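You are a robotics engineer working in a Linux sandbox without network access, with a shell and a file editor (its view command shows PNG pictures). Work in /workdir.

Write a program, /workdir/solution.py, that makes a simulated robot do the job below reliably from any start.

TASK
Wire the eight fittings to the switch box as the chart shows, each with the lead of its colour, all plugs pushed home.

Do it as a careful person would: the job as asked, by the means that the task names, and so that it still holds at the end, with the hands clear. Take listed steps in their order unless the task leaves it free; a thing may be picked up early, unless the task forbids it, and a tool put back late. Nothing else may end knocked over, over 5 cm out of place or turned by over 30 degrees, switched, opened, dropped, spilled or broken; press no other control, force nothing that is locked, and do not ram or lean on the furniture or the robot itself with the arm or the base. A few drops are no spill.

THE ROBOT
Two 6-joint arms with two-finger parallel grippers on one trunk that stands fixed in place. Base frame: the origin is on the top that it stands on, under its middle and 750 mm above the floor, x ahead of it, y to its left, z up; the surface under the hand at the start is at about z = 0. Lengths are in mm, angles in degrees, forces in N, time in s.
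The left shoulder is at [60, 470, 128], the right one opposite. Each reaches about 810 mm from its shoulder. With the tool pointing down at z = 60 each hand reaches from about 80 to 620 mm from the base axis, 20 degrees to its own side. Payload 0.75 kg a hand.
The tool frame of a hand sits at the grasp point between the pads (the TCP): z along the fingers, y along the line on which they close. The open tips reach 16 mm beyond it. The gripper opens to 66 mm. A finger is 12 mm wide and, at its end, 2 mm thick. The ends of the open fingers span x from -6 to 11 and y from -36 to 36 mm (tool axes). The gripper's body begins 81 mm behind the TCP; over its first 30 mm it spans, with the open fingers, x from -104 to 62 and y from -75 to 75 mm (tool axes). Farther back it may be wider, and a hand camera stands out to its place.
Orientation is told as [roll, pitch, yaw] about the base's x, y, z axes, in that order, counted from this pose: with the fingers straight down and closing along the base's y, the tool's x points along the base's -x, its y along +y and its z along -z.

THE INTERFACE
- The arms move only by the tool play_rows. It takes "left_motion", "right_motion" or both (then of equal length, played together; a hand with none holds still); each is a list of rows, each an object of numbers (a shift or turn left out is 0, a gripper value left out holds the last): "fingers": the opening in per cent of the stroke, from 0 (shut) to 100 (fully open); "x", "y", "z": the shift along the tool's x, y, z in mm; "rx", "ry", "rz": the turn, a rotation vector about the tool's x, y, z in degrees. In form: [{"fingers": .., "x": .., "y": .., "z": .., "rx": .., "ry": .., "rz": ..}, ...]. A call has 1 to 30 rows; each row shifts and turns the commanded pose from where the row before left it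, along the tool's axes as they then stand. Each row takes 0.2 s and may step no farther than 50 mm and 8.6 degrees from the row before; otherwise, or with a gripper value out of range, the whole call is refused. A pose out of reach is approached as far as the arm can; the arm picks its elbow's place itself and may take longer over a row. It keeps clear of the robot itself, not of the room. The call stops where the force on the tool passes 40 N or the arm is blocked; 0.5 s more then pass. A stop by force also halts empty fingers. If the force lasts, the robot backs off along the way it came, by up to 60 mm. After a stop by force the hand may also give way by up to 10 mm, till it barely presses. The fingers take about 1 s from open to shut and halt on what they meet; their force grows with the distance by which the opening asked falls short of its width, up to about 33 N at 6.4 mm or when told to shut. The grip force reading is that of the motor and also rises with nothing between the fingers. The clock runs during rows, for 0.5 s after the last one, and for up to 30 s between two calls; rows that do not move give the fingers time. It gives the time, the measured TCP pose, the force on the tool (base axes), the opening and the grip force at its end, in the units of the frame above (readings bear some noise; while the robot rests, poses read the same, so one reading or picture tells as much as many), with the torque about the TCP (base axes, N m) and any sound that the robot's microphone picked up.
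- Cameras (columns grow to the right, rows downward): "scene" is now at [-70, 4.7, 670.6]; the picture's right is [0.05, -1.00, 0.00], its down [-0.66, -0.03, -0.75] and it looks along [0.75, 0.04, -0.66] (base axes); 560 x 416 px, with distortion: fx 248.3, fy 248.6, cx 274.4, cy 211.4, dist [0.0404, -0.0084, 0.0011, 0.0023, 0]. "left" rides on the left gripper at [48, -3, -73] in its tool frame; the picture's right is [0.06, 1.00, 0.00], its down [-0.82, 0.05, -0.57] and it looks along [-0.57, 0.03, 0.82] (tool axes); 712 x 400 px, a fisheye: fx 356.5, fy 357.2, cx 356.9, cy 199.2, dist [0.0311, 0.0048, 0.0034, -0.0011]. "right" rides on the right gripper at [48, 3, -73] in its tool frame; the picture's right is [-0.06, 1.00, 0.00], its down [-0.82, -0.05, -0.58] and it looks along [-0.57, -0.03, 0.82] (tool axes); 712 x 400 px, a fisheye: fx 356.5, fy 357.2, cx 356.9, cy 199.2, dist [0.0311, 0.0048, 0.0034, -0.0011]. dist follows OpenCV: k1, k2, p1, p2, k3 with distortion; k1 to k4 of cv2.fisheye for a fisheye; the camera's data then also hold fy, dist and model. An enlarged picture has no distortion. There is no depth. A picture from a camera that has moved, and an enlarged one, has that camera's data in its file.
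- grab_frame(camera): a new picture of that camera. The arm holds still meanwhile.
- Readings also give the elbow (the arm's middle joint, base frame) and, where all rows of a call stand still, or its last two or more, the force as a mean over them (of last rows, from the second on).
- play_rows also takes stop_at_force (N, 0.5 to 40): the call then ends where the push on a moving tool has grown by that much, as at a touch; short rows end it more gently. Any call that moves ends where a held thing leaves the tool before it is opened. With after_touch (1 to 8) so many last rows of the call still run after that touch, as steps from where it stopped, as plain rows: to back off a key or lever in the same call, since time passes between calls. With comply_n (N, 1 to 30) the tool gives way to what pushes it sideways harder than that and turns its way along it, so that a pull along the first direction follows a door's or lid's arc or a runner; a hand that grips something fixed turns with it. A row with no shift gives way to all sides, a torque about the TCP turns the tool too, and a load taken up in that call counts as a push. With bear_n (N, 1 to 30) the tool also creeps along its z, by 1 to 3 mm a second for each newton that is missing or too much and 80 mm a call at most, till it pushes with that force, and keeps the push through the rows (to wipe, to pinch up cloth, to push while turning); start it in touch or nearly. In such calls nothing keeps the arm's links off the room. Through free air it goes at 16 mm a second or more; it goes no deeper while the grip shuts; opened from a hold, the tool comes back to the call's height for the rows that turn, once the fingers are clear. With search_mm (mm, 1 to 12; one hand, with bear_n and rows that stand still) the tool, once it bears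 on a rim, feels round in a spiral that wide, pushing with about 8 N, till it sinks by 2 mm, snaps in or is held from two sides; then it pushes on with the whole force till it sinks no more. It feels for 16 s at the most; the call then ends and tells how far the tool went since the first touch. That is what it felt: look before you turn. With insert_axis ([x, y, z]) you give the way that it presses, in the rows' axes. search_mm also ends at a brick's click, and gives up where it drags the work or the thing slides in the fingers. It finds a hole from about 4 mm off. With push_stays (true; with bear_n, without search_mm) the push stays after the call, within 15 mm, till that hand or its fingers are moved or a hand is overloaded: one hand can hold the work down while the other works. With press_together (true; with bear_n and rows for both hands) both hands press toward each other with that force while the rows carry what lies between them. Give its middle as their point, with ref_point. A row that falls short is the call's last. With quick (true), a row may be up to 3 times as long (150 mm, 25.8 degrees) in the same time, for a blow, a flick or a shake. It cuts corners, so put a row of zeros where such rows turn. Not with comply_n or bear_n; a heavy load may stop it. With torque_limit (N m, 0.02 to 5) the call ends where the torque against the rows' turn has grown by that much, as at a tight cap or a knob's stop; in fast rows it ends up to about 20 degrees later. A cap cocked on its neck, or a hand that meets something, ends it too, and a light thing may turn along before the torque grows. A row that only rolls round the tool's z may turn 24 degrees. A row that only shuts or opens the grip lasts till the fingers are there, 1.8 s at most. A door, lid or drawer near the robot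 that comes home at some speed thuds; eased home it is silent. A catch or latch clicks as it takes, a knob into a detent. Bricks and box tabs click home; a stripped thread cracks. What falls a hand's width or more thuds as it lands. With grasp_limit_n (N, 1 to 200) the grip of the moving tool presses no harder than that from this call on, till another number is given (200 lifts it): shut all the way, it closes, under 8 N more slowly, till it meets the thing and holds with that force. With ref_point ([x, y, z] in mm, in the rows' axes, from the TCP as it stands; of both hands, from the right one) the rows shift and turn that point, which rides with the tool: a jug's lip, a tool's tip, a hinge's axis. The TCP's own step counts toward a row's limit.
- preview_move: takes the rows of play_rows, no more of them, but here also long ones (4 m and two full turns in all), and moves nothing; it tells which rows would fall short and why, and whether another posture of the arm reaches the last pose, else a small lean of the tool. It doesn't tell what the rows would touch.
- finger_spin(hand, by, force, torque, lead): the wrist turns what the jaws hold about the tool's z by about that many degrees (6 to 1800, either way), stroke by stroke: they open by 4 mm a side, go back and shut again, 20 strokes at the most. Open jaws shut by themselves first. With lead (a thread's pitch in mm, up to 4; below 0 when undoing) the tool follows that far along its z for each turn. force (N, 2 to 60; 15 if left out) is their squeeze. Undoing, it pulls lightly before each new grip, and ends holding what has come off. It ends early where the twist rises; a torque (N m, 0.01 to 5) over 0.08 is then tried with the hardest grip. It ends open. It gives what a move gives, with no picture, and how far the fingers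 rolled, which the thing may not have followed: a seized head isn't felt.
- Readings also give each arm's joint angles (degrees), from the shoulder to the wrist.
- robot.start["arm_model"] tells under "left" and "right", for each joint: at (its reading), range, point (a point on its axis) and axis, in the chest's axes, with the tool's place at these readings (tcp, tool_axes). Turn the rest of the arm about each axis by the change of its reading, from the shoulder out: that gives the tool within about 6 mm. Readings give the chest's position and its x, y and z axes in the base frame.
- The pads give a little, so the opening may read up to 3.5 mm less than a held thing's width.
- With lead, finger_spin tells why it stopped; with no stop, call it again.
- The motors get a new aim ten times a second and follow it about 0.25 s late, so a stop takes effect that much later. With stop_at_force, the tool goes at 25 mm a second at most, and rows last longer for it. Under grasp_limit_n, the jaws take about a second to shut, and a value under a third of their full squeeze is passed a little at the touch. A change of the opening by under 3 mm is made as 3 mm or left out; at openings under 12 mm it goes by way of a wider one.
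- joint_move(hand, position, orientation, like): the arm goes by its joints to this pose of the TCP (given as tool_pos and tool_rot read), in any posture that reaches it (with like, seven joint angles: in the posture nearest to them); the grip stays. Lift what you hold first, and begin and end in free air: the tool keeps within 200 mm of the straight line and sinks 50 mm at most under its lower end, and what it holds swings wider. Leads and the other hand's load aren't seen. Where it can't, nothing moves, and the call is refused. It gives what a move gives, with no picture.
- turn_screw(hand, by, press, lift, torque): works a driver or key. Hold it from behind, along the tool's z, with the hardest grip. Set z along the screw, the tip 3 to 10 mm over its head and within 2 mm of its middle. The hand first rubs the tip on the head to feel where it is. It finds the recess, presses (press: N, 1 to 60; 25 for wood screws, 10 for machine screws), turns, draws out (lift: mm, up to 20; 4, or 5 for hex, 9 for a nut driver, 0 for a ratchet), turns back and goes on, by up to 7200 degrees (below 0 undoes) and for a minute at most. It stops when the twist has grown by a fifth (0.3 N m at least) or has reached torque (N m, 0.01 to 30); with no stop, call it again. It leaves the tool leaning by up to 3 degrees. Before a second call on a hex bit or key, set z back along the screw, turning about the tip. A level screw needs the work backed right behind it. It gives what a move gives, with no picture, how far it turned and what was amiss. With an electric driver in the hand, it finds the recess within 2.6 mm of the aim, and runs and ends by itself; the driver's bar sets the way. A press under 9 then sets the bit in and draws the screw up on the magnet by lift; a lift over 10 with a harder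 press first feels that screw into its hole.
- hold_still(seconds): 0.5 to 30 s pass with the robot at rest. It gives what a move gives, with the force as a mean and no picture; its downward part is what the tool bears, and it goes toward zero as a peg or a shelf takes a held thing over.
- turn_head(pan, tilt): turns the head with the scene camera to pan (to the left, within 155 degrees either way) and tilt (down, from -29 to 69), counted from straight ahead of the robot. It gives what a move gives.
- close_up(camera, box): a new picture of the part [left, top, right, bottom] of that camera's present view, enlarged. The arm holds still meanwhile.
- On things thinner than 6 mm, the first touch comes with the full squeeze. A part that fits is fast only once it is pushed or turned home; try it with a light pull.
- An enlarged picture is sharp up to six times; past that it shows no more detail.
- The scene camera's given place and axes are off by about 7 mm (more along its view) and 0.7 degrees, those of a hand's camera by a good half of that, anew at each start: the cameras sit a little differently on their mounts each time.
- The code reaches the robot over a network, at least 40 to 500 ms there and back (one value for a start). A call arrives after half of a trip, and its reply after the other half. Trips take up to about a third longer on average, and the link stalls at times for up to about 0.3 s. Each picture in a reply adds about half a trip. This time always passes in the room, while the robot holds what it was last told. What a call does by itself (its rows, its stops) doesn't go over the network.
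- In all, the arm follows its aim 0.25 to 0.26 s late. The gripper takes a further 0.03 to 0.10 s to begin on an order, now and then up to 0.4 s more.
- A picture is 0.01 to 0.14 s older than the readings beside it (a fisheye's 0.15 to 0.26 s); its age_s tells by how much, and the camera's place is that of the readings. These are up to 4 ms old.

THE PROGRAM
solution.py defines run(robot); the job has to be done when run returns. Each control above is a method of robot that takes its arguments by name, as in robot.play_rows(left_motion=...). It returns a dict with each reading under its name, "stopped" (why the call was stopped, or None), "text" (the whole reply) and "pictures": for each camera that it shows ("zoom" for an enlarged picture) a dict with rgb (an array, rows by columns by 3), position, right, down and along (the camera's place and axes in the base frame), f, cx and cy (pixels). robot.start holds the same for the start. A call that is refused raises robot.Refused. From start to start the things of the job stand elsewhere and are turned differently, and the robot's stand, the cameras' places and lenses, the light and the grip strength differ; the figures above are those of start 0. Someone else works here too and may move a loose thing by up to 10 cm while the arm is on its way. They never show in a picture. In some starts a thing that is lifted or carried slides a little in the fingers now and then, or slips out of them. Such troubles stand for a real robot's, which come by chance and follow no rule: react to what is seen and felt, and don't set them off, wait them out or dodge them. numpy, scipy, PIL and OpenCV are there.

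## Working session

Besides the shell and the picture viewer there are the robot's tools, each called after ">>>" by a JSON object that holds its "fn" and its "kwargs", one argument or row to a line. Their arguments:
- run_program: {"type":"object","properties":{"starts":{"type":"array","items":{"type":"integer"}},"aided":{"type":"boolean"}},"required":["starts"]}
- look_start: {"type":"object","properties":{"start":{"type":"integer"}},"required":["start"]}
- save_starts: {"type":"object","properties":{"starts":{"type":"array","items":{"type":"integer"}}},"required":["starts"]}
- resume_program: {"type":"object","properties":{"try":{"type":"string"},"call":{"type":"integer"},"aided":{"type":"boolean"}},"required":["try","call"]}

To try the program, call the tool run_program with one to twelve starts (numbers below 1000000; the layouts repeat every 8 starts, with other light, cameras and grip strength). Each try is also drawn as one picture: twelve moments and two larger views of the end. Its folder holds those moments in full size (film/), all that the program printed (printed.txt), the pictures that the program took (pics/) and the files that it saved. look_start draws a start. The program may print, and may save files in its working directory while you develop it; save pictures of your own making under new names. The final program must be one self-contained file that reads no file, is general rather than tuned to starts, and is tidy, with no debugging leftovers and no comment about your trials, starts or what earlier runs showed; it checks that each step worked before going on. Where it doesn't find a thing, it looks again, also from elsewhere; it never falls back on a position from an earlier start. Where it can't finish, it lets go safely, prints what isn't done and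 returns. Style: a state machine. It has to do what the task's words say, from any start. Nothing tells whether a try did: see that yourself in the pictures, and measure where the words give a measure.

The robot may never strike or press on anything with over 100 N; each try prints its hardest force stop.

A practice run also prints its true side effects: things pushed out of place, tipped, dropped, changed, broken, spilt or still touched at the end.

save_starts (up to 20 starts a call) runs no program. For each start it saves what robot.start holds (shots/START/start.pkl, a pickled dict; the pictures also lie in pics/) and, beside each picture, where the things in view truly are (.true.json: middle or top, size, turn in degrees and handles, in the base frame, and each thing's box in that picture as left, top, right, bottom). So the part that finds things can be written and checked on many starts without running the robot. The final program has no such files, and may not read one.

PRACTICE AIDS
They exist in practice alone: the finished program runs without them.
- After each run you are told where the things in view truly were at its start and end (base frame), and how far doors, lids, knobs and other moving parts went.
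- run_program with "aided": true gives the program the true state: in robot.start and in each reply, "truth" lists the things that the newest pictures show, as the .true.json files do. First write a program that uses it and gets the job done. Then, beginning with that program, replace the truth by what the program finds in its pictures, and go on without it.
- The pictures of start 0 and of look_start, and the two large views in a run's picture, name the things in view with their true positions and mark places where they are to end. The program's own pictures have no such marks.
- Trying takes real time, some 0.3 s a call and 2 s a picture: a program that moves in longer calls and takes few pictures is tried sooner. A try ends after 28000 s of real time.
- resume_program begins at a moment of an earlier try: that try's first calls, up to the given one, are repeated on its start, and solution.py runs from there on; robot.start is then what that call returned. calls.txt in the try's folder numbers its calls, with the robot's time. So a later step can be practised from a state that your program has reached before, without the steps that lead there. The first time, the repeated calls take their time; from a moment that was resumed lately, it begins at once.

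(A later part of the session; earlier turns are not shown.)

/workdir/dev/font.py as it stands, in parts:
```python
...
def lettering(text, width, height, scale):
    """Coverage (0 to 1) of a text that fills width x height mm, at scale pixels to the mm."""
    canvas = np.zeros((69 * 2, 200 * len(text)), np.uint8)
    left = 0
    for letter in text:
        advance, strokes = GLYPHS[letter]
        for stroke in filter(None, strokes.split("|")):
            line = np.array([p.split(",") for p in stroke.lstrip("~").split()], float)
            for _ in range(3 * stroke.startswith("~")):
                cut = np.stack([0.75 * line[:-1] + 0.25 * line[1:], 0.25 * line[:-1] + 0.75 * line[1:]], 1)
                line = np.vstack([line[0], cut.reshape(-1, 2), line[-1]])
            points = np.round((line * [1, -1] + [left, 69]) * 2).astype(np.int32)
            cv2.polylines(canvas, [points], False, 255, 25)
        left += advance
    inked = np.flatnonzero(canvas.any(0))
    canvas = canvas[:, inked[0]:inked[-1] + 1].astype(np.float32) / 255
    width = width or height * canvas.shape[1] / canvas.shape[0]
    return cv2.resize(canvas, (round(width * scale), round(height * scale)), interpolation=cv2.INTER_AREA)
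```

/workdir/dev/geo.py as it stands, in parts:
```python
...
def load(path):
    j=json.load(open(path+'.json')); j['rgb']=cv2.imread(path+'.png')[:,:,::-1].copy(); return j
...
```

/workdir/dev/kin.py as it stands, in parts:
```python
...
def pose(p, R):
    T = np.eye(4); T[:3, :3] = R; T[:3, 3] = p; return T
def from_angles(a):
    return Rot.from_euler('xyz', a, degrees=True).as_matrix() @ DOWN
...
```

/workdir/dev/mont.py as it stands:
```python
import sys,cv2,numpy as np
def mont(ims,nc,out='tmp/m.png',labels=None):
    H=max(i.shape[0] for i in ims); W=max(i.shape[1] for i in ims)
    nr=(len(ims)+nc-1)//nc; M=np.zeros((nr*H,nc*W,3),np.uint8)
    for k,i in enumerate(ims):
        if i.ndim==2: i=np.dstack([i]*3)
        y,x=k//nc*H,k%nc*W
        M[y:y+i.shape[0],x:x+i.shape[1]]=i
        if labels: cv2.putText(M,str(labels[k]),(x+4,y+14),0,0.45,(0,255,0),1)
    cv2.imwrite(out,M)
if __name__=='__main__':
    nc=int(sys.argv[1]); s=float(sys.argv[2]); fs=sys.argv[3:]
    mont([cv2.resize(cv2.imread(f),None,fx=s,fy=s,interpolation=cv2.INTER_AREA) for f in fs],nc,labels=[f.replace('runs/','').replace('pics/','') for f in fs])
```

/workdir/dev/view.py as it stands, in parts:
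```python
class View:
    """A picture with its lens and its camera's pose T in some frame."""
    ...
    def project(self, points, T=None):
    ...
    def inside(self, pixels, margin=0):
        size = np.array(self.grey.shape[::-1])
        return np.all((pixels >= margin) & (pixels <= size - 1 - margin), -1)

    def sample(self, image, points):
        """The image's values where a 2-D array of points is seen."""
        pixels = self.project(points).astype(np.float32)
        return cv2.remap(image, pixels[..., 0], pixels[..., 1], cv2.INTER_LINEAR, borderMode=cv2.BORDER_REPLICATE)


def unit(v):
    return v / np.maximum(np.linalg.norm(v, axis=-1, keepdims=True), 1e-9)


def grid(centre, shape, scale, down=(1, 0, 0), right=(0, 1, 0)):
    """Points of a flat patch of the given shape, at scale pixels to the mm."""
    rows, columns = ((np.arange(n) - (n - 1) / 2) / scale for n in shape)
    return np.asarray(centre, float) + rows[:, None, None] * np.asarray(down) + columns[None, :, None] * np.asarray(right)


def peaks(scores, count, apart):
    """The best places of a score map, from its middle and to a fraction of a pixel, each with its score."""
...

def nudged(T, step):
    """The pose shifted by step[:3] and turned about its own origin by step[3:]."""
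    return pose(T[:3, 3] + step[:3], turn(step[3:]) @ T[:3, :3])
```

View /workdir/tmp/m.png

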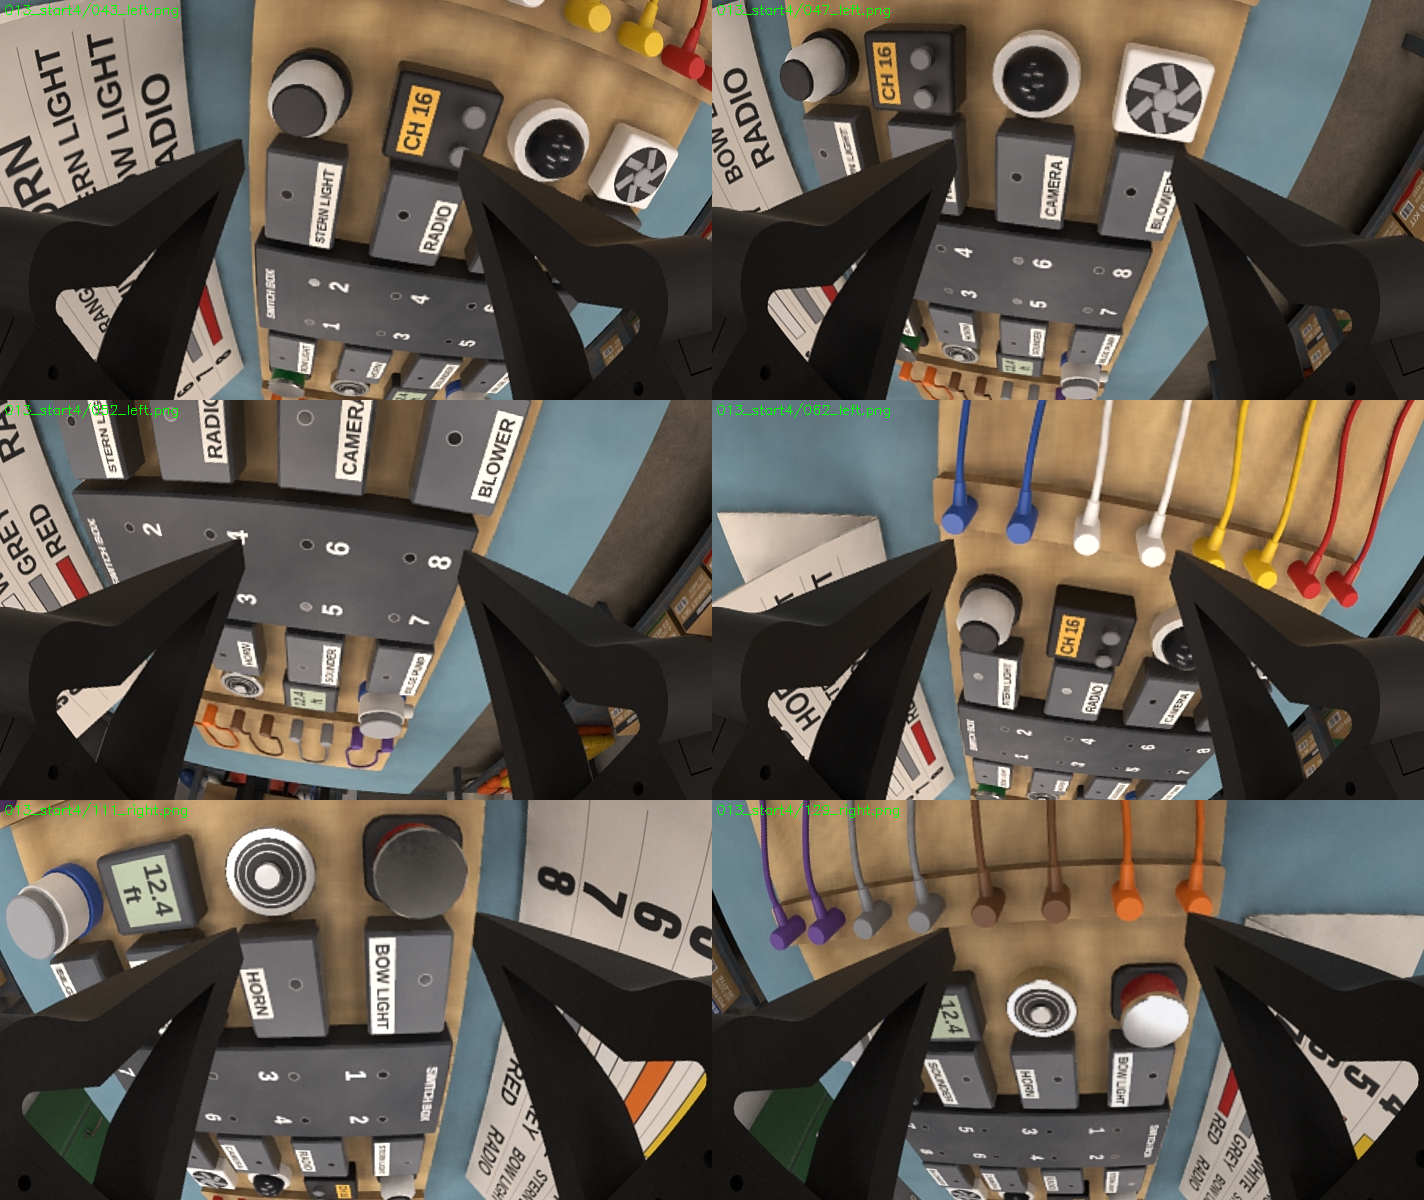

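```bash
cd /workdir; cat dev/an_fric.py | head -60; python3 - <<'E'
import pickle,numpy as np
st=pickle.load(open('shots/4/start.pkl','rb'))
print(st.keys()); print(st['arm_model']['left']); print(st['text'][:1500])
E
python3 - <<'E'
import cv2,sys
sys.path.insert(0,'/workdir/dev')
from mont import mont
ims=[]
for i in range(12):
    im=cv2.imread(f'/workdir/shots/{i}/pics/000_left.png')
    ims.append(cv2.resize(im[110:210,190:530],None,fx=2,fy=2,interpolation=cv2.INTER_CUBIC))
mont(ims,2,out='/workdir/tmp/m.png')
E
```

```text
import sys; sys.path.insert(0,'dev')
from kin import *
import pickle,glob,cv2
np.set_printoptions(precision=2,suppress=True,linewidth=200)
W=np.full((6*170,6*300,3),255,np.uint8); col=0
for f in sorted(glob.glob('runs/012*/log.pkl')):
    st,log=pickle.load(open(f,'rb')); n=len(log)//3
    for s in range(3):
        L=log[s*n:(s+1)*n]; side=L[0][0]; ch=Chain(st,side); rows=[]
        for _,qc,r in L:
            qr=np.array(r[side+'_joint angles'])[[0,1,3,4,5,6]]
            q=ch.inverse(pose(r[side+'_tool_pos'],from_angles(r[side+'_tool_rot'])),qr)
            rows.append((qc,q,qr))
        qc,q,qr=map(np.array,zip(*rows))
        print(f,side,'q-qr',(q-qr).mean(0),(q-qr).std(0))
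        e=qc-q
        print('  up',e[9:12].mean(0),'down',e[24:28].mean(0),'big',e[-8],e[-7],e[-4],e[-2])
        for j in range(6):
            x=((qc[:,j]-qc[0,j])*32+150+col*300).astype(int); y=(j*170+85-e[:,j]*60).astype(int)
            cv2.line(W,(col*300,j*170+85),(col*300+290,j*170+85),(200,200,200))
            for i in range(1,n): cv2.line(W,(x[i-1],y[i-1]),(x[i],y[i]),(255,0,0) if i<n-8 else (0,0,255)); cv2.circle(W,(x[i],y[i]),2,(0,0,0),-1)
        col+=1
cv2.imwrite('tmp/m.png',W)
dict_keys(['stopped', 'text', 'time', 'left_tool_pos', 'left_tool_rot', 'left_wrist_force', 'left_ft_torque', 'left_gripper_width', 'left_finger_force', 'left_joint angles', 'left_elbow', 'right_tool_pos', 'right_tool_rot', 'right_wrist_force', 'right_ft_torque', 'right_gripper_width', 'right_finger_force', 'right_joint angles', 'right_elbow', 'chest position', 'chest axes', 'head pan, tilt', 'pictures', 'arm_model'])
{'at': [52.23, 20.27, 0.0, 56.79, 0.1, 104.24, 52.02], 'range': [[-175.0, 175.0], [-104.0, 70.0], [0.0, 0.0], [2.0, 178.0], [-175.0, 175.0], [-105.0, 126.0], [-175.0, 175.0]], 'point': [[60.0, 470.0, -48.0], [60.0, 470.0, 0.0], [60.0, 470.0, 0.0], [157.9, 343.7, 260.8], [277.3, 189.6, 305.6], [337.0, 112.6, 328.0], [335.4, 114.3, 223.3]], 'axis': [[0.0, 0.0, -1.0], [0.7905, 0.6125, 0.0], [0.0, 0.0, 0.0], [0.7905, 0.6125, 0.0], [-0.5969, 0.7704, -0.2239], [0.7907, 0.6122, -0.0017], [0.0152, -0.0169, 0.9997]], 'slides': [False, False, False, False, False, False, False], 'tcp': [334.0, 115.9, 128.3], 'tool_axes': [[-0.9999, 0.0032, 0.0145], [0.0035, 0.9999, 0.0169], [-0.0144, 0.0169, -0.9998]]}
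time: 0.0
left_tool_pos: [334.2, 115.9, 256.5]
left_tool_rot: [1.0, 0.8, -0.2]
left_wrist_force: [-0.6, -0.3, 0.3]
left_ft_torque: [0.03, -0.01, -0.03]
left_gripper_width: 66.0
left_finger_force: 0.0
left_joint angles: [52.2, 20.3, 0.0, 56.8, 0.1, 104.2, 52.0]
left_elbow: [158.0, 344.1, 389.1]
right_tool_pos: [329.8, -121.9, 215.2]
right_tool_rot: [-0.9, 0.7, 0.4]
right_wrist_force: [-0.6, -0.8, -0.1]
right_ft_torque: [-0.02, -0.02, 0.04]
right_gripper_width: 66.0
right_finger_force: 0.0
right_joint angles: [52.2, 17.1, 0.0, 69.5, 0.0, 94.6, 51.8]
right_elbow: [148.9, -354.8, 396.9]
chest position: [0.0, 0.0, 128.1]
chest axes: [[1.0, 0.0, 0.0], [0.0, 1.0, 0.0], [0.0, 0.0, 1.0]]
head pan, tilt: [-0.1, 49.2]
```

View /workdir/tmp/m.png

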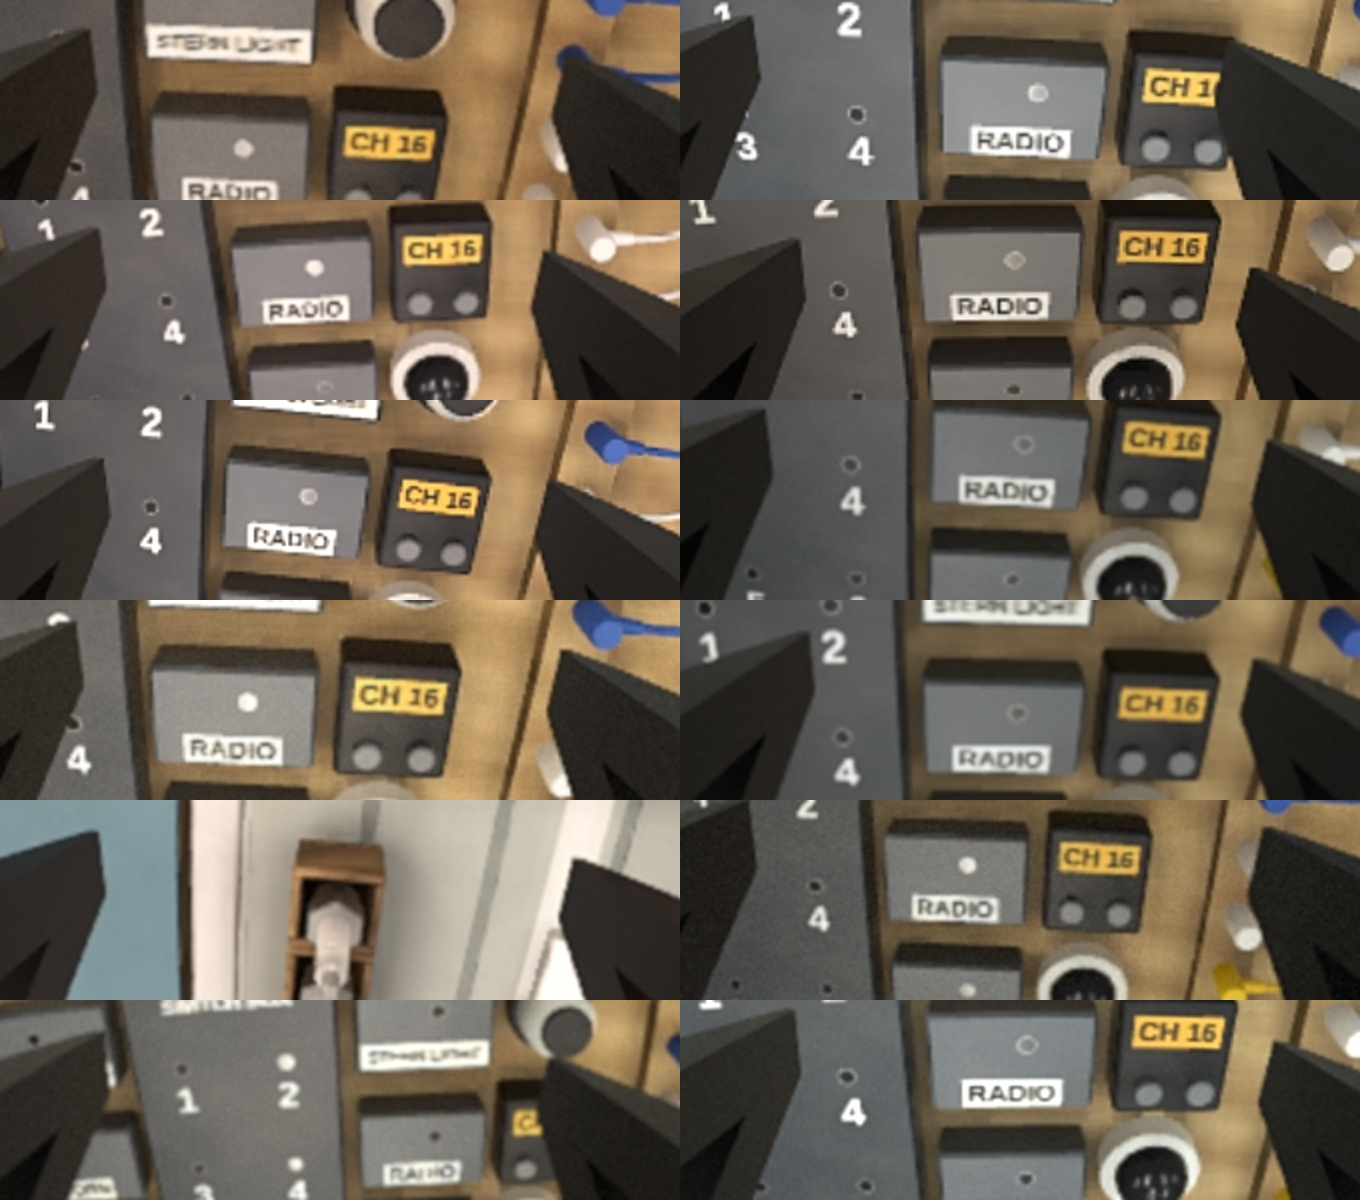

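```bash
cd /workdir; cat > dev/tips.py <<'E'
import sys; sys.path.insert(0,'dev')
from kin import *
import cv2,pickle
from scipy.optimize import least_squares
from mont import mont
exec(open('dev/view.py').read())
np.set_printoptions(precision=2,suppress=True,linewidth=200)
FINGER=np.array([[12,46,-6],[6,35,16],[6,33,16],[-6,33,16],[-8,33,-6]],float)
def tips(v,C):
    """shifts"""
    pts=[];px=[]
    for s in(-1,1):
        P=FINGER*[1,s,1]; mid=P[2:4].mean(0)
        line=np.concatenate([np.linspace(a,b,8) for a,b in zip(P,P[1:])])
        c=np.round(v.project(mid,C)).astype(int)
        t=np.zeros((61*4,51*4),np.uint8)+255
        cv2.fillPoly(t,[np.round((v.project(line,C)-c+[25.5,30.5])*4-.5).astype(np.int32)],0)
        t=cv2.GaussianBlur(cv2.resize(t,(51,61),interpolation=cv2.INTER_AREA).astype(np.float32),(0,0),1)
        n=45
        g=v.grey[c[1]-30-n:c[1]+31+n,c[0]-25-n:c[0]+26+n]
        dark=np.percentile(g,12); g=np.clip(g,dark+8,dark+35)
        (o,sc),=peaks(cv2.matchTemplate(g,t,cv2.TM_CCOEFF_NORMED),1,3) or [(np.zeros(2),0)]
        pts.append(mid); px.append((v.project(mid,C)+o[::-1],sc))
    r=least_squares(lambda t:(v.project(np.array(pts)+t,C)-[p for p,_ in px]).ravel(),np.zeros(3))
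    return r.x,min(s for _,s in px),np.abs(r.fun).max()
if __name__=='__main__':
    acc={}
    for side in('left','right'):
        T=[];A=[]
        for i in range(56):
            st=pickle.load(open('shots/%d/start.pkl'%i,'rb')); v=View(st['pictures'][side])
            C=np.linalg.inv(pose(st[side+'_tool_pos'],from_angles(st[side+'_tool_rot'])))@v.read
            t,sc,e=tips(v,C)
            if sc>0.8:
                T.append([*t,sc,e]); v.T=pose(C[:3,3]-t,C[:3,:3])
                A.append(np.hstack([v.sample(v.grey,grid([0,33*s,0],(500,400),10,(0,0,1),(1,0,0))) for s in(-1,1)]))
        T=np.array(T); print(side,len(T),T.mean(0),T.std(0),C)
        a=np.clip(np.mean(A,0)*2,0,255).astype(np.uint8); a=np.dstack([a]*3)
        for k in(0,1):
            for x in(-6,6): cv2.line(a,(k*400+200+x*10,0),(k*400+200+x*10,500),(0,0,255))
            for z in(0,16): cv2.line(a,(k*400,250+z*10),(k*400+400,250+z*10),(0,0,255))
        acc[side]=a
    mont(list(acc.values()),1)
E
python3 dev/tips.py
```

```text
left 41 [ 2.57 -0.07 -0.68  0.91  0.72] [3.81 1.83 3.99 0.04 0.68] [[  0.06  -0.82  -0.57  47.73]
 [  1.     0.05   0.04  -2.47]
 [ -0.    -0.57   0.82 -72.91]
 [  0.     0.     0.     1.  ]]
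right 39 [ 3.89 -0.48 -0.46  0.87  1.25] [2.93 1.99 3.25 0.04 0.9 ] [[ -0.06  -0.82  -0.57  48.21]
 [  1.    -0.05  -0.03   3.57]
 [ -0.    -0.58   0.82 -74.  ]
 [  0.     0.     0.     1.  ]]
```

View /workdir/tmp/m.png

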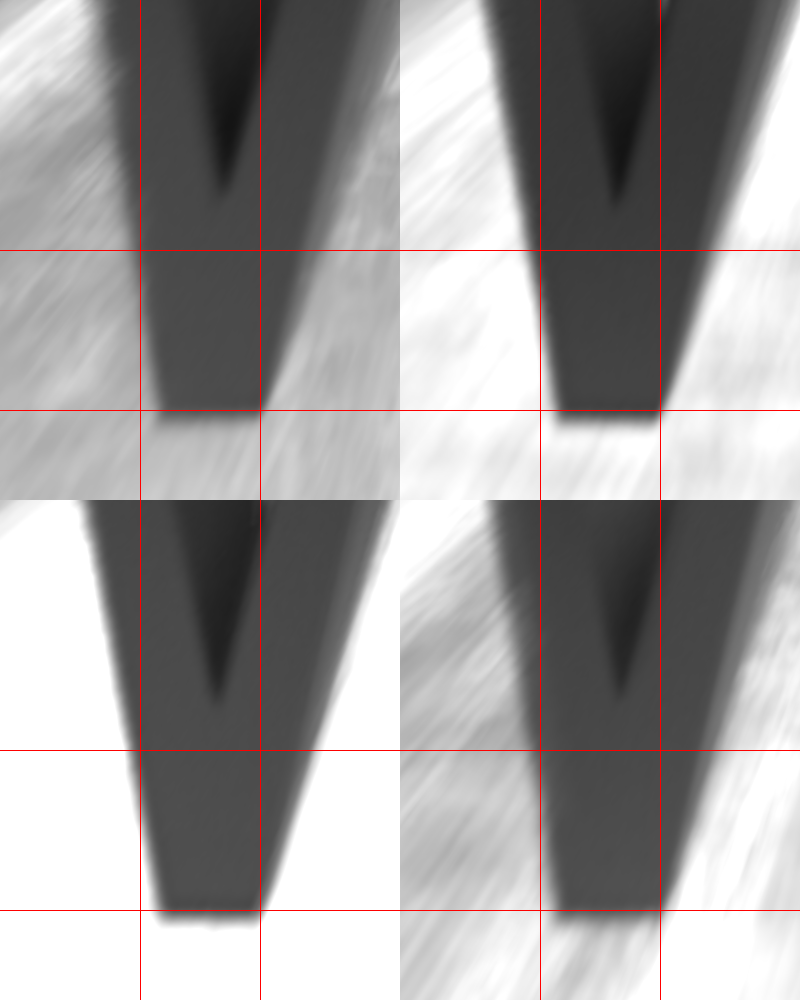

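```bash
mkdir -p /workdir/src; cd /workdir; cat > src/a_head.py <<'E'
"""Wires the eight fittings to the switch box as the chart shows.

Lengths are in mm, angles in degrees, forces in N. Poses are 4 x 4 matrices. The board's frame has its
origin under the middle of the switch box, x along the box and away from the robot, and z as in the base.
"""
import itertools

import cv2
import numpy as np
from scipy.optimize import least_squares
from scipy.spatial.transform import Rotation as Rot

SIDES = {"left": 1, "right": -1}
UP = np.array([0.0, 0.0, 1.0])

# The board and what stands on it.
PANEL_Z = 36.3
FITTINGS = {  # name: (side, place in its row, width of its label, width of the label's text)
    "BOW LIGHT": (-1, 0, 63.1, 55.8), "HORN": (-1, 1, 34.4, 29.5),
    "SOUNDER": (-1, 2, 55.2, 48.4), "BILGE PUMP": (-1, 3, 63.1, 56.0),
    "STERN LIGHT": (1, 0, 63.1, 55.8), "RADIO": (1, 1, 41.3, 35.6),
    "CAMERA": (1, 2, 48.1, 42.1), "BLOWER": (1, 3, 48.2, 42.4),
}
SOCKETS = {name: np.array([-113.0 + 70 * k, 100 * side, 36]) for name, (side, k, _, _) in FITTINGS.items()}
SOCKETS.update({str(n + 1): np.array([-90.0 + 60 * (n // 2), 52 * (n % 2) - 26, 36]) for n in range(8)})
RAILS = {(side, k): np.array([-122.5 + 35 * k, 235 * side, 28]) for side in (-1, 1) for k in range(8)}

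# A plug's frame: the origin where the pin leaves the barrel, z up the barrel, x toward the cable.
BARREL_HEIGHT, BARREL_RADIUS, PIN_LENGTH = 20.0, 7.0, 13.0

# The inner face of an open finger, in the tool's frame.
FINGER_OUTLINE = np.array([[20.2, 33, -14.6], [9.4, 33, 16], [-1, 33, 16], [-6.3, 33, -14.6]])


class Trouble(Exception):
    """A step did not work out."""


# ---------------------------------------------------------------- poses

def turn(vector):
    return Rot.from_rotvec(vector, degrees=True).as_matrix()


def turn_of(R):
    return Rot.from_matrix(R).as_rotvec(degrees=True)


def pose(position, R=None):
    T = np.eye(4)
    T[:3, 3] = position
    T[:3, :3] = np.eye(3) if R is None else R
    return T


def from_angles(angles):
    return Rot.from_euler("xyz", angles, degrees=True).as_matrix() @ np.diag([-1.0, 1.0, -1.0])


def to_angles(R):
    return Rot.from_matrix(R @ np.diag([-1.0, 1.0, -1.0])).as_euler("xyz", degrees=True)


def inverse(T):
    return np.linalg.inv(T)


def carried(T, points):
    return np.asarray(points, float) @ T[:3, :3].T + T[:3, 3]


def nudged(T, step):
    """The pose shifted by step[:3] and turned about its own origin by step[3:]."""
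    return pose(T[:3, 3] + step[:3], turn(step[3:]) @ T[:3, :3])


def gap(T, goal):
    """The step that nudges T to the goal."""
    return np.r_[goal[:3, 3] - T[:3, 3], turn_of(goal[:3, :3] @ T[:3, :3].T)]


def raised(T, height):
    return pose(T[:3, 3] + height * UP, T[:3, :3])


def unit(v):
    return v / np.maximum(np.linalg.norm(v, axis=-1, keepdims=True), 1e-9)


def length(v):
    return np.linalg.norm(v, axis=-1)

E
cat > src/b_view.py <<'E'

# ---------------------------------------------------------------- pictures

E
python3 - <<'E'
v=open('/workdir/dev/view.py').read()
import re
v=v[:v.index('def unit')]+v[v.index('def grid'):v.index('def nudged')]
f=open('/workdir/dev/font.py').read()
open('/workdir/src/b_view.py','a').write(v+f+'\n')
E
cat > src/c_marks.py <<'E'

# ---------------------------------------------------------------- marks on the board

MARK_SCALE = 4


def label_picture(text, width, text_width):
    """A white label with its text, on a rim of the grey block."""
    ink = lettering(text, text_width, None, MARK_SCALE)
    rim = round(1.5 * MARK_SCALE)
    plate = np.ones((round(13.2 * MARK_SCALE), round(width * MARK_SCALE)), np.float32)
    i, j = (np.array(plate.shape) - ink.shape) // 2
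    plate[i:i + ink.shape[0], j:j + ink.shape[1]] -= 0.85 * ink
    return np.pad(plate, rim, constant_values=0.3)


def board_marks():
    """The printed marks, each as (place, picture): whole ones, and ones cut into short pieces."""
    whole = [(np.array([-123.1, -0.3, PANEL_Z]), np.pad(lettering("SWITCH BOX", 61.8, None, MARK_SCALE), 8))]
    for name, place in SOCKETS.items():
        if name in FITTINGS:
            side, k, width, text_width = FITTINGS[name]
            whole.append((np.array([-90.2 + 70 * k, 94 * side, PANEL_Z]), label_picture(name, width, text_width)))
        else:
            digit = np.pad(lettering(name, None, 12.3, MARK_SCALE), 12)
            whole.append((np.array([place[0] + 17.8, place[1] - 0.3, PANEL_Z]), digit))
    pieces = []
    for place, picture in whole:
        count = max(1, round(picture.shape[1] / MARK_SCALE / 20))
        cuts = np.linspace(0, picture.shape[1], count + 1).round().astype(int)
        for a, b in zip(cuts, cuts[1:]):
            pieces.append((place + [0, (a + b - picture.shape[1]) / 2 / MARK_SCALE, 0], picture[:, a:b]))
    return whole, pieces


WHOLE_MARKS, SHORT_MARKS = board_marks()


def find_mark(view, place, picture, radius, count=1, scale=MARK_SCALE, blur=0.0):
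    """Where, within the radius, a mark seems to lie if the view's pose is right, with the scores."""
    pixels = view.project([place, place + [1, 0, 0], place + [0, 1, 0]])
    if not view.inside(pixels[0], 6):
        return []
    footprint = length(np.linalg.pinv((pixels[1:] - pixels[0]).T))
    if footprint.max() > 2.2:
        return []
    sigma = np.hypot(0.8 * footprint, blur) * scale
    picture = cv2.resize(picture, None, fx=scale / MARK_SCALE, fy=scale / MARK_SCALE, interpolation=cv2.INTER_AREA)
    picture = cv2.GaussianBlur(picture, (0, 0), sigmaX=sigma[1], sigmaY=sigma[0])
    patch = view.sample(view.grey, grid(place, np.array(picture.shape) + 2 * int(radius * scale), scale))
    if blur:
        patch = cv2.GaussianBlur(patch, (0, 0), blur * scale)
    scores = cv2.matchTemplate(patch, picture, cv2.TM_CCOEFF_NORMED)
    return [(place + [*(offset / scale), 0], score) for offset, score in peaks(scores, count, 6 * scale)]


def agreeing_marks(view, radius):
    """Whole marks, looked for far and wide, that fit one shift and turn of the board: (places, pixels)."""
    found = [(place, seen, score) for place, picture in WHOLE_MARKS
             for seen, score in find_mark(view, place, picture, radius, 3, 1, 1.0) if score > 0.55]
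    if not found:
        return np.zeros((0, 3)), np.zeros((0, 2))
    places, seen, scores = map(np.array, zip(*found))
    a, b = places[:, :2] @ [1, 1j], seen[:, :2] @ [1, 1j]
    best = np.zeros(len(a), bool)
    for i, j in itertools.combinations(range(len(a)), 2):
        if abs(a[i] - a[j]) > 45:
            factor = (b[i] - b[j]) / (a[i] - a[j])
            agree = np.abs(b[i] + factor * (a - a[i]) - b) < 6
            if abs(factor - 1) < 0.3 and (scores - 0.4) @ agree > (scores - 0.4) @ best:
                best = agree
    return places[best], view.project(seen[best])


def near_marks(view, radius):
    """Pieces of marks found close to where they are expected: (places, pixels)."""
    found = [(place, seen) for place, picture in SHORT_MARKS
             for seen, score in find_mark(view, place, picture, radius) if score > 0.78]
    places, seen = np.array(found).reshape(-1, 2, 3).transpose(1, 0, 2)
    return places, view.project(seen)


def fingertip_shift(view, grey, mount):
    """How far the open fingertips lie from where the camera's given mount puts them, with a score."""
    tips, pixels, scores = [], [], []
    half, reach = np.array([25, 30]), 45
    for side in (-1, 1):
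        outline = FINGER_OUTLINE * [1, side, 1]
        tip = outline[1:3].mean(0)
        line = np.concatenate([np.linspace(a, b, 8) for a, b in zip(outline, outline[1:])])
        middle = view.project(tip, mount).round().astype(int)
        shape = np.full(4 * (2 * half[::-1] + 1), 255, np.uint8)
        cv2.fillPoly(shape, [np.round((view.project(line, mount) - middle + half + 0.5) * 4 - 0.5).astype(np.int32)], 0)
        shape = cv2.resize(shape, 2 * half + 1, interpolation=cv2.INTER_AREA).astype(np.float32)
        (left, top), (right, bottom) = middle - half - reach, middle + half + reach + 1
        patch = grey[top:bottom, left:right]
        dark = np.percentile(patch, 12)
        patch = np.clip(patch, dark + 10, dark + 50)
        match = cv2.matchTemplate(patch, cv2.GaussianBlur(shape, (0, 0), 1), cv2.TM_CCOEFF_NORMED)
        offset, score = (peaks(match, 1, 3) or [(np.zeros(2), 0.0)])[0]
        tips.append(tip)
        pixels.append(view.project(tip, mount) + offset[::-1])
        scores.append(score)
    fit = least_squares(lambda shift: (view.project(np.array(tips) + shift, mount) - pixels).ravel(), np.zeros(3))
    return fit.x, min(scores) if np.abs(fit.fun).max() < 3 else 0.0

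E
python3 - <<'E'
p='/workdir/src/b_view.py'
s=open(p).read()
s=s.replace("""    width = width or height * canvas.shape[1] / canvas.shape[0]
""","""    aspect = canvas.shape[1] / canvas.shape[0]
    width, height = width or height * aspect, height or width / aspect
""").replace('fills width x height mm, at scale pixels to the mm."""','fills width x height mm (one may be None), at scale pixels to the mm."""')
open(p,'w').write(s)
E
cat > src/d_arm.py <<'E'

# ---------------------------------------------------------------- the arms

JOINTS = [0, 1, 3, 4, 5, 6]


class Chain:
    """An arm's kinematics in the base frame."""

    def __init__(self, start, side):
        model, chest = start["arm_model"][side], np.array(start["chest position"])
        self.at = np.array(model["at"])[JOINTS]
        self.range = np.array(model["range"])[JOINTS]
        self.points = np.array(model["point"])[JOINTS] + chest
        self.axes = unit(np.array(model["axis"])[JOINTS])
        self.tool = pose(model["tcp"] + chest, Rot.from_matrix(np.array(model["tool_axes"]).T).as_matrix())

    def forward(self, q):
        """The tool's pose, its Jacobian and a point of each joint."""
        T, points, axes = np.eye(4), [], []
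        for point, axis, R in zip(self.points, self.axes, turn(self.axes * (q - self.at)[:, None])):
            points.append(carried(T, point))
            axes.append(T[:3, :3] @ axis)
            T = T @ pose(point - R @ point, R)
        T, points, axes = T @ self.tool, np.array(points), np.array(axes)
        return T, np.vstack([np.radians(np.cross(axes, T[:3, 3] - points)).T, axes.T]), points

    def solve(self, T, q):
        """The joint angles near q that give the pose, or None."""
        for _ in range(40):
            reached, jacobian, _ = self.forward(q)
            error = gap(reached, T)
            if np.abs(error).max() < 2e-3:
                return q
            step = np.linalg.solve(jacobian.T @ jacobian + 1e-4 * np.eye(6), jacobian.T @ error)
            q = np.clip(q + step * min(1, 20 / np.abs(step).max()), *self.range.T)
        return None


class Arm:
    """One arm with its camera. Its poses are the hand's true ones in the board's frame.

    A Kalman filter learns from the board's marks how these follow from the readings:
    hand = base @ chain(readings + offsets) @ flange.
    """

    def __init__(self, robot, side):
        self.robot, self.side = robot, side
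        self.chain = Chain(robot.start, side)
        self.q = np.array(robot.start[f"{side}_joint angles"])[JOINTS]
        self.note(robot.start)
        self.mount = inverse(self.read) @ View(robot.start["pictures"][side]).read
        self.base, self.flange, self.offsets = np.eye(4), np.eye(4), np.zeros(6)
        self.doubt = np.diag(np.array([25, 25, 4, 0.5, 0.5, 4, 4, 4, 4, 1.5, 1.5, 1.5, 1, 1, 1.5, 2.5, 2.5, 2.5]) ** 2)
        self.q_seen = self.q
        self.lead = np.mean(self.play(self.q), 0)

    def note(self, reply):
        self.reply = reply
        self.read = pose(reply[f"{self.side}_tool_pos"], from_angles(reply[f"{self.side}_tool_rot"]))
        self.width = reply[f"{self.side}_gripper_width"]
        angles = np.array(reply[f"{self.side}_joint angles"])[JOINTS]
        solved = self.chain.solve(self.read, angles)
        self.q = solved if solved is not None and np.abs(solved - angles).max() < 0.15 else angles

    def hand_at(self, q):
        return self.base @ self.chain.forward(q + self.offsets)[0] @ self.flange

    @property
    def hand(self):
        return self.hand_at(self.q)

    def joints_for(self, T, near=None):
        """The readings at which the hand has the pose, or None."""
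        near = self.q if near is None else near
        q = self.chain.solve(inverse(self.base) @ T @ inverse(self.flange), near + self.offsets)
        return None if q is None else q - self.offsets

    # Moving

    def play(self, q):
        """By how much each joint's command leads its reading while it moves down, and while it moves up."""
        points = self.chain.forward(q)[2]
        reach = length((points[4] - points[0])[:2])
        return (np.array([-0.3, -0.0035 * reach, -1.2, -0.1, -0.15, -0.35]),
                np.array([0.3, -0.0008 * reach, 0.0, 0.35, 0.15, 0.35]))

    def send(self, rows, **options):
        self.note(self.robot.play_rows(**{f"{self.side}_motion": rows}, **options))
        return self.reply

    def move(self, *goals, pace=30.0, fingers=None, **options):
        """Straight through the goals at pace mm a row, with the joints' play taken up ahead of the motion."""
        path, T = [self.q], self.hand
        for goal in goals:
            step = gap(T, goal)
            count = int(np.ceil(max(length(step[:3]) / pace, length(step[3:]) / 6, 1e-3)))
            for k in range(1, count + 1):
                path.append(self.joints_for(nudged(T, step * k / count), path[-1]))
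                if path[-1] is None:
                    raise Trouble(f"the {self.side} arm cannot reach that far")
            T = goal
        aims, lead = [self.q + self.lead], self.lead
        for q, following in zip(path, path[1:]):
            low, high = self.play(following)
            lead = np.where(following - q > 0.04, high, np.where(following - q < -0.04, low, lead))
            if len(aims) == 1:
                aims.append(q + lead)
            aims.append(following + lead)
        poses = [self.chain.forward(aim)[0] for aim in aims]
        rows = [row for a, b in zip(poses, poses[1:]) for row in rows_between(a, b)] + [{"x": 0.0}] * 2
        if fingers is not None:
            rows[0] = {**rows[0], "fingers": fingers / 0.66}
        for first in range(0, len(rows), 30):
            if self.send(rows[first:first + 30], **options)["stopped"]:
                self.lead = np.mean(self.play(self.q), 0)
                return False
        low, high = self.play(self.q)
        moved = self.q - path[0]
        driven = np.where(moved > 0.15, lead == self.play(path[-1])[1], (moved < -0.15) & (lead == self.play(path[-1])[0]))
        self.lead = np.where(driven, lead, np.clip(aims[-1] - self.q, low, high))
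        return True

    def settle(self, goal, within=0.8, tries=5):
        """Moves to the goal and corrects till the hand is there."""
        for _ in range(tries):
            error = gap(self.hand, goal)
            if length(error[:3]) < within and length(error[3:]) < 0.7:
                break
            if not self.move(goal):
                raise Trouble(f"the {self.side} hand ran into something")
        return length(gap(self.hand, goal)[:3])

    def grip(self, opening):
        self.send([{"fingers": opening / 0.66}] + [{"x": 0.0}] * 2)
        return self.width

    # Looking

    def picture(self):
        view = View(self.robot.grab_frame(camera=self.side)["pictures"][self.side])
        view.T = self.hand @ self.mount
        return view

    def zoom(self, view, point, half):
        """An enlarged picture of the part of the view around a point."""
        middle = np.clip(view.project(point), half, np.array(view.grey.shape[::-1]) - half)
        box = [int(v) for v in (*(middle - half), *(middle + half))]
        zoomed = View(self.robot.close_up(camera=self.side, box=box)["pictures"]["zoom"])
        zoomed.T = view.T
        return zoomed

    def fix(self, view, wide=0):
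        """Corrects the hand's pose by the marks in the view; tells how many were found."""
        drift = np.minimum(np.abs(self.q - self.q_seen), 20) * 0.001
        doubt = self.doubt + np.diag(np.r_[np.zeros(12), drift])
        hand = self.hand
        effect = np.zeros((6, 18))
        effect[:, :6] = np.eye(6)
        effect[:3, 3:6] = np.radians(np.cross(np.eye(3), hand[:3, 3])).T
        effect[:, 6:12] = np.kron(np.eye(2), hand[:3, :3])
        effect[:, 12:] = np.kron(np.eye(2), self.base[:3, :3]) @ self.chain.forward(self.q + self.offsets)[1]
        spread = effect @ doubt @ effect.T + np.diag([0.15, 0.15, 0.15, 0.05, 0.05, 0.05]) ** 2
        whiten = np.linalg.inv(np.linalg.cholesky(spread))

        def misfit(step):
            error = (view.project(places, nudged(hand, step) @ self.mount) - pixels) / 0.7
            damped = error * (np.log1p(length(error) ** 2 / 4) * 4 / (length(error) ** 2 + 1e-9))[:, None] ** 0.5
            return np.r_[(error if radius > 20 else damped).ravel(), whiten @ step]

        step = np.zeros(6)
        view.T = hand @ self.mount
        for radius in (wide, 10, 4) if wide else (7, 3):
            places, pixels = agreeing_marks(view, radius) if radius > 20 else near_marks(view, radius)
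            if len(places) < 3:
                break
            fit = least_squares(misfit, step)
            step = fit.x
            view.T = nudged(hand, step) @ self.mount
        count = int(np.sum(length(view.project(places) - pixels) < 2))
        if count < (7 if wide else 3):
            view.T = hand @ self.mount
            return 0
        gain = doubt @ effect.T @ np.linalg.inv(spread)
        change = gain @ step
        self.doubt = doubt - gain @ (spread - np.linalg.inv(fit.jac.T @ fit.jac)) @ gain.T
        self.base = pose(change[:3], turn(change[3:6])) @ self.base
        self.flange = self.flange @ pose(change[6:9], turn(change[9:12]))
        self.offsets = self.offsets + change[12:]
        self.flange = self.flange @ inverse(self.hand) @ nudged(hand, step)
        self.q_seen = self.q
        return count


def rows_between(a, b):
    """The rows that lead from one commanded pose to another."""
    step = gap(a, b)
    count = int(np.ceil(max(length(step[:3]) / 48, length(step[3:]) / 8.3, 1e-3)))
    rows = []
    for k in range(count):
        axes = nudged(a, step * k / count)[:3, :3]
        values = np.r_[step[:3] @ axes, step[3:] @ axes] / count
        rows.append(dict(zip(("x", "y", "z", "rx", "ry", "rz"), values.tolist())))
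    return rows

E
cat > dev/x1.py <<'E'

import pickle
np.set_printoptions(precision=2,suppress=True,linewidth=200)
G=np.array([3.5,0,7.5])
def grip_pose(place,az,tilt):
    R=from_angles([0,-tilt,az]); return pose(place+12.5*UP-R@G,R)
LOG=[]
def look(a,tag,wide=0,zoom=None):
    h=a.hand; v=a.picture(); n=a.fix(v,wide)
    print(tag,'marks',n,'corr',gap(h,a.hand),'hand',a.hand[:3,3],to_angles(a.hand[:3,:3]),'t',a.reply['time'])
    z=a.zoom(v,carried(a.hand,G),zoom) if zoom else None
    LOG.append((tag,a.hand,a.mount,v,z)); return v
def st(a,tag):
    r=a.reply; print(tag,a.hand[:3,3],to_angles(a.hand[:3,:3]),'F',r[a.side+'_wrist_force'],'w',a.width,r[a.side+'_finger_force'],r['stopped'],[l for l in r['text'].split('\n') if not l.startswith(('left_','right_','chest','head','time'))])
def setup(robot,side,centre):
    a=Arm(robot,side); s=SIDES[side]; a.base=pose([-centre[0],-centre[1],0]); greys=[]
    for p,o,w in [([-60,130*s,190],[0,0,-45*s],50),([0,130*s,150],[0,-10,-70*s],30),([-60,200*s,140],[0,0,-90*s],0),([30,100*s,130],[0,-25,-50*s],0),([0,330*s,140],[0,0,-70*s],0)]:
        a.move(pose(p,from_angles(o))); v=look(a,'survey',w); greys.append(v.grey)
    t,sc=fingertip_shift(v,np.max(greys,0),a.mount); print('tips',t,sc)
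    a.mount=pose(-t)@a.mount; a.flange=a.flange@pose(t)
    print('offsets',a.offsets,'flange',gap(np.eye(4),a.flange),'base',gap(np.eye(4),inverse(a.base)))
    return a
def run(robot):
    o=Arm(robot,'right'); o.move(pose([340,-330,280],from_angles([0,0,0])))
    a=setup(robot,'left',(460,25))
    try:
        for src,dst,az,tilt in [((1,2),'STERN LIGHT',-75,0),((1,5),'BLOWER',-60,20)]:
            g=grip_pose(RAILS[src],-85 if tilt==0 else -70,tilt)
            a.move(raised(g,70),fingers=32); look(a,'hover')
            print(a.settle(raised(g,28))); look(a,'near',zoom=80)
            print(a.settle(raised(g,24)))
            a.move(g,pace=8); st(a,'down'); print(a.settle(g)); look(a,'around',zoom=60)
            a.grip(0); st(a,'shut'); look(a,'shut',zoom=60)
            a.move(raised(g,25),pace=4); st(a,'pulled'); look(a,'pulled',zoom=60)
            t=grip_pose(SOCKETS[dst],az,tilt)
            a.move(raised(g,70),raised(t,62)); st(a,'carried'); look(a,'over',zoom=60)
            print(a.settle(raised(t,18))); look(a,'above',zoom=60)
            print(a.settle(raised(t,17),0.5)); look(a,'above2',zoom=60)
            ax=(-UP@a.hand[:3,:3]).tolist()
            a.send([{'x':0}]*10,bear_n=15,search_mm=4,insert_axis=ax); st(a,'search'); print(gap(a.hand,t)); look(a,'in',zoom=60)
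            a.send([{'x':0}]*15,bear_n=30,insert_axis=ax); st(a,'push'); print(gap(a.hand,t)); look(a,'pushed',zoom=60)
            a.grip(28); st(a,'open'); look(a,'open',zoom=60)
            a.move(raised(a.hand,70)); look(a,'left',zoom=150)
    finally:
        pickle.dump([(t,h,m,{**v.__dict__,'rgb':v.rgb.astype(np.uint8),'grey':0},z and {**z.__dict__,'rgb':z.rgb.astype(np.uint8),'grey':0}) for t,h,m,v,z in LOG],open('log.pkl','wb'))
E
cat src/[a-d]_*.py dev/x1.py > solution.py; python3 -c "import solution"
```

```text
(no output)
```

>>> {"fn": "run_program", "kwargs": {
  "starts": [4]
}}

```text
start 4: the program ran to its end; ended at 171 s after 120 calls; force stops 0; side effects: none; picture: runs/014_start4/film.png
truly, at the start (base frame, mm): grey lead middle [495.0, -306.0, 21.0]; grey plug middle [512.0, -217.0, 31.0], turned -90.0 degrees; grey plug middle [478.0, -217.0, 31.0], turned -90.0 degrees; orange lead middle [355.0, -306.0, 21.0]; orange plug middle [372.0, -217.0, 31.0], turned -90.0 degrees; orange plug middle [338.0, -217.0, 31.0], turned -90.0 degrees; purple lead middle [565.0, -306.0, 21.0]; purple plug middle [582.0, -217.0, 31.0], turned -90.0 degrees; purple plug middle [548.0, -217.0, 31.0], turned -90.0 degrees; brown lead middle [425.0, -306.0, 21.0]; brown plug middle [442.0, -217.0, 31.0], turned -90.0 degrees; brown plug middle [408.0, -217.0, 31.0], turned -90.0 degrees; white lead middle [425.0, 356.0, 21.0]; white plug middle [443.0, 267.0, 31.0], turned 90.0 degrees; white plug middle [407.0, 267.0, 31.0], turned 90.0 degrees; red lead middle [565.0, 356.0, 21.0]
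truly, at the end (base frame, mm): grey lead middle [495.0, -306.0, 20.0]; grey plug middle [513.0, -217.0, 31.0], turned -90.0 degrees; grey plug middle [478.0, -217.0, 31.0], turned -90.0 degrees; orange lead middle [355.0, -306.0, 21.0]; orange plug middle [373.0, -217.0, 31.0], turned -90.0 degrees; orange plug middle [338.0, -217.0, 31.0], turned -90.0 degrees; purple lead middle [565.0, -306.0, 21.0]; purple plug middle [583.0, -217.0, 31.0], turned -90.0 degrees; purple plug middle [548.0, -217.0, 31.0], turned -90.0 degrees; brown lead middle [425.0, -306.0, 21.0]; brown plug middle [442.0, -217.0, 31.0], turned -90.0 degrees; brown plug middle [408.0, -217.0, 31.0], turned -90.0 degrees; white lead middle [332.0, 249.0, 40.0]; white plug middle [439.0, 260.0, 34.0], turned 162.0 degrees; white plug middle [346.0, 131.0, 44.0], turned 99.0 degrees; red lead middle [565.0, 356.0, 21.0]
nd [ 52.56 233.83  76.45] [ -0.05 -19.99 -69.84] t 96.4
3.5828942425288988
down [ 52.15 235.31  47.87] [  0.23 -19.96 -69.99] F [0.9, -0.3, 0.9] w 31.4 0.1 None ["left joints allow a turn about the tool's z of: [110.0, -240.0]"]
1.000608273609771
around marks 0 corr [0. 0. 0. 0. 0. 0.] hand [ 52.9  235.01  48.04] [  0.35 -19.79 -70.31] t 114.7
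shut [ 53.4  234.55  49.21] [  0.54 -19.9  -70.31] F [0.8, 0.0, 0.6] w 12.5 33.2 None ["left joints allow a turn about the tool's z of: [110.0, -240.0]"]
shut marks 3 corr [ 0.11 -0.09  0.04 -0.01 -0.02  0.01] hand [ 53.51 234.45  49.25] [  0.55 -19.91 -70.3 ] t 117.2
pulled [ 50.4  233.56  70.  ] [ -0.09 -19.81 -70.29] F [1.0, -0.8, -1.3] w 12.5 33.5 None ["left joints allow a turn about the tool's z of: [110.0, -230.0]"]
pulled marks 5 corr [-0.18 -0.05  0.04 -0.01  0.04 -0.03] hand [ 50.22 233.51  70.04] [ -0.13 -19.81 -70.3 ] t 120.8
carried [ 96.42  97.25 119.47] [ -0.08 -19.77 -60.23] F [-3.6, 2.2, -0.8] w 12.5 33.7 None ["left joints allow a turn about the tool's z of: [140.0, -200.0]"]
over marks 14 corr [0.15 0.44 0.2  0.06 0.01 0.  ] hand [ 96.57  97.69 119.67] [ -0.06 -19.72 -60.23] t 124.3
1.8272643597672644
above marks 9 corr [-0.57 -0.24 -0.26  0.05  0.08 -0.07] hand [96.47 98.53 72.79] [ -0.14 -20.12 -60.24] t 132.9
3.6288401020284216
above2 marks 9 corr [ 0.59  0.38 -0.35  0.02 -0.04  0.03] hand [ 95.96 101.11  70.68] [  0.29 -19.75 -60.66] t 141.3
search [96.48 99.98 64.02] [  1.06 -20.92 -59.21] F [-4.3, 6.9, 11.8] w 12.6 32.9 None ["left joints allow a turn about the tool's z of: [140.0, -210.0]", 'the left tool went since the first touch: [-0.2, -1.2, -5.5]']
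[ 0.88 -0.61 -7.28  0.3   1.32 -1.16]
in marks 8 corr [-0.24 -0.37  0.46 -0.04 -0.01 -0.  ] hand [96.24 99.61 64.48] [  1.04 -20.96 -59.2 ] t 160.1
push [98.91 95.93 55.22] [  1.12 -22.27 -59.18] F [-16.5, 14.8, 31.0] w 12.6 33.3 None ["left joints allow a turn about the tool's z of: [140.0, -210.0]", 'heard: snap']
[-1.55  3.44  1.52  1.43  2.05 -1.23]
pushed marks 7 corr [ 0.01 -0.07  0.45 -0.01 -0.04 -0.03] hand [98.93 95.86 55.67] [  1.15 -22.3  -59.22] t 164.7
open [105.29  99.72  55.97] [  1.59 -22.95 -58.85] F [-10.4, 11.8, 25.4] w 27.8 0.3 None ["left joints allow a turn about the tool's z of: [140.0, -210.0]"]
open marks 5 corr [-0.15  0.06 -0.07  0.01  0.02 -0.01] hand [105.14  99.79  55.89] [  1.58 -22.94 -58.86] t 167.0
left marks 7 corr [ 0.06  0.03 -0.42 -0.    0.    0.02] hand [94.46 90.22 81.  ] [ -0.45 -19.54 -59.3 ] t 169.8
```

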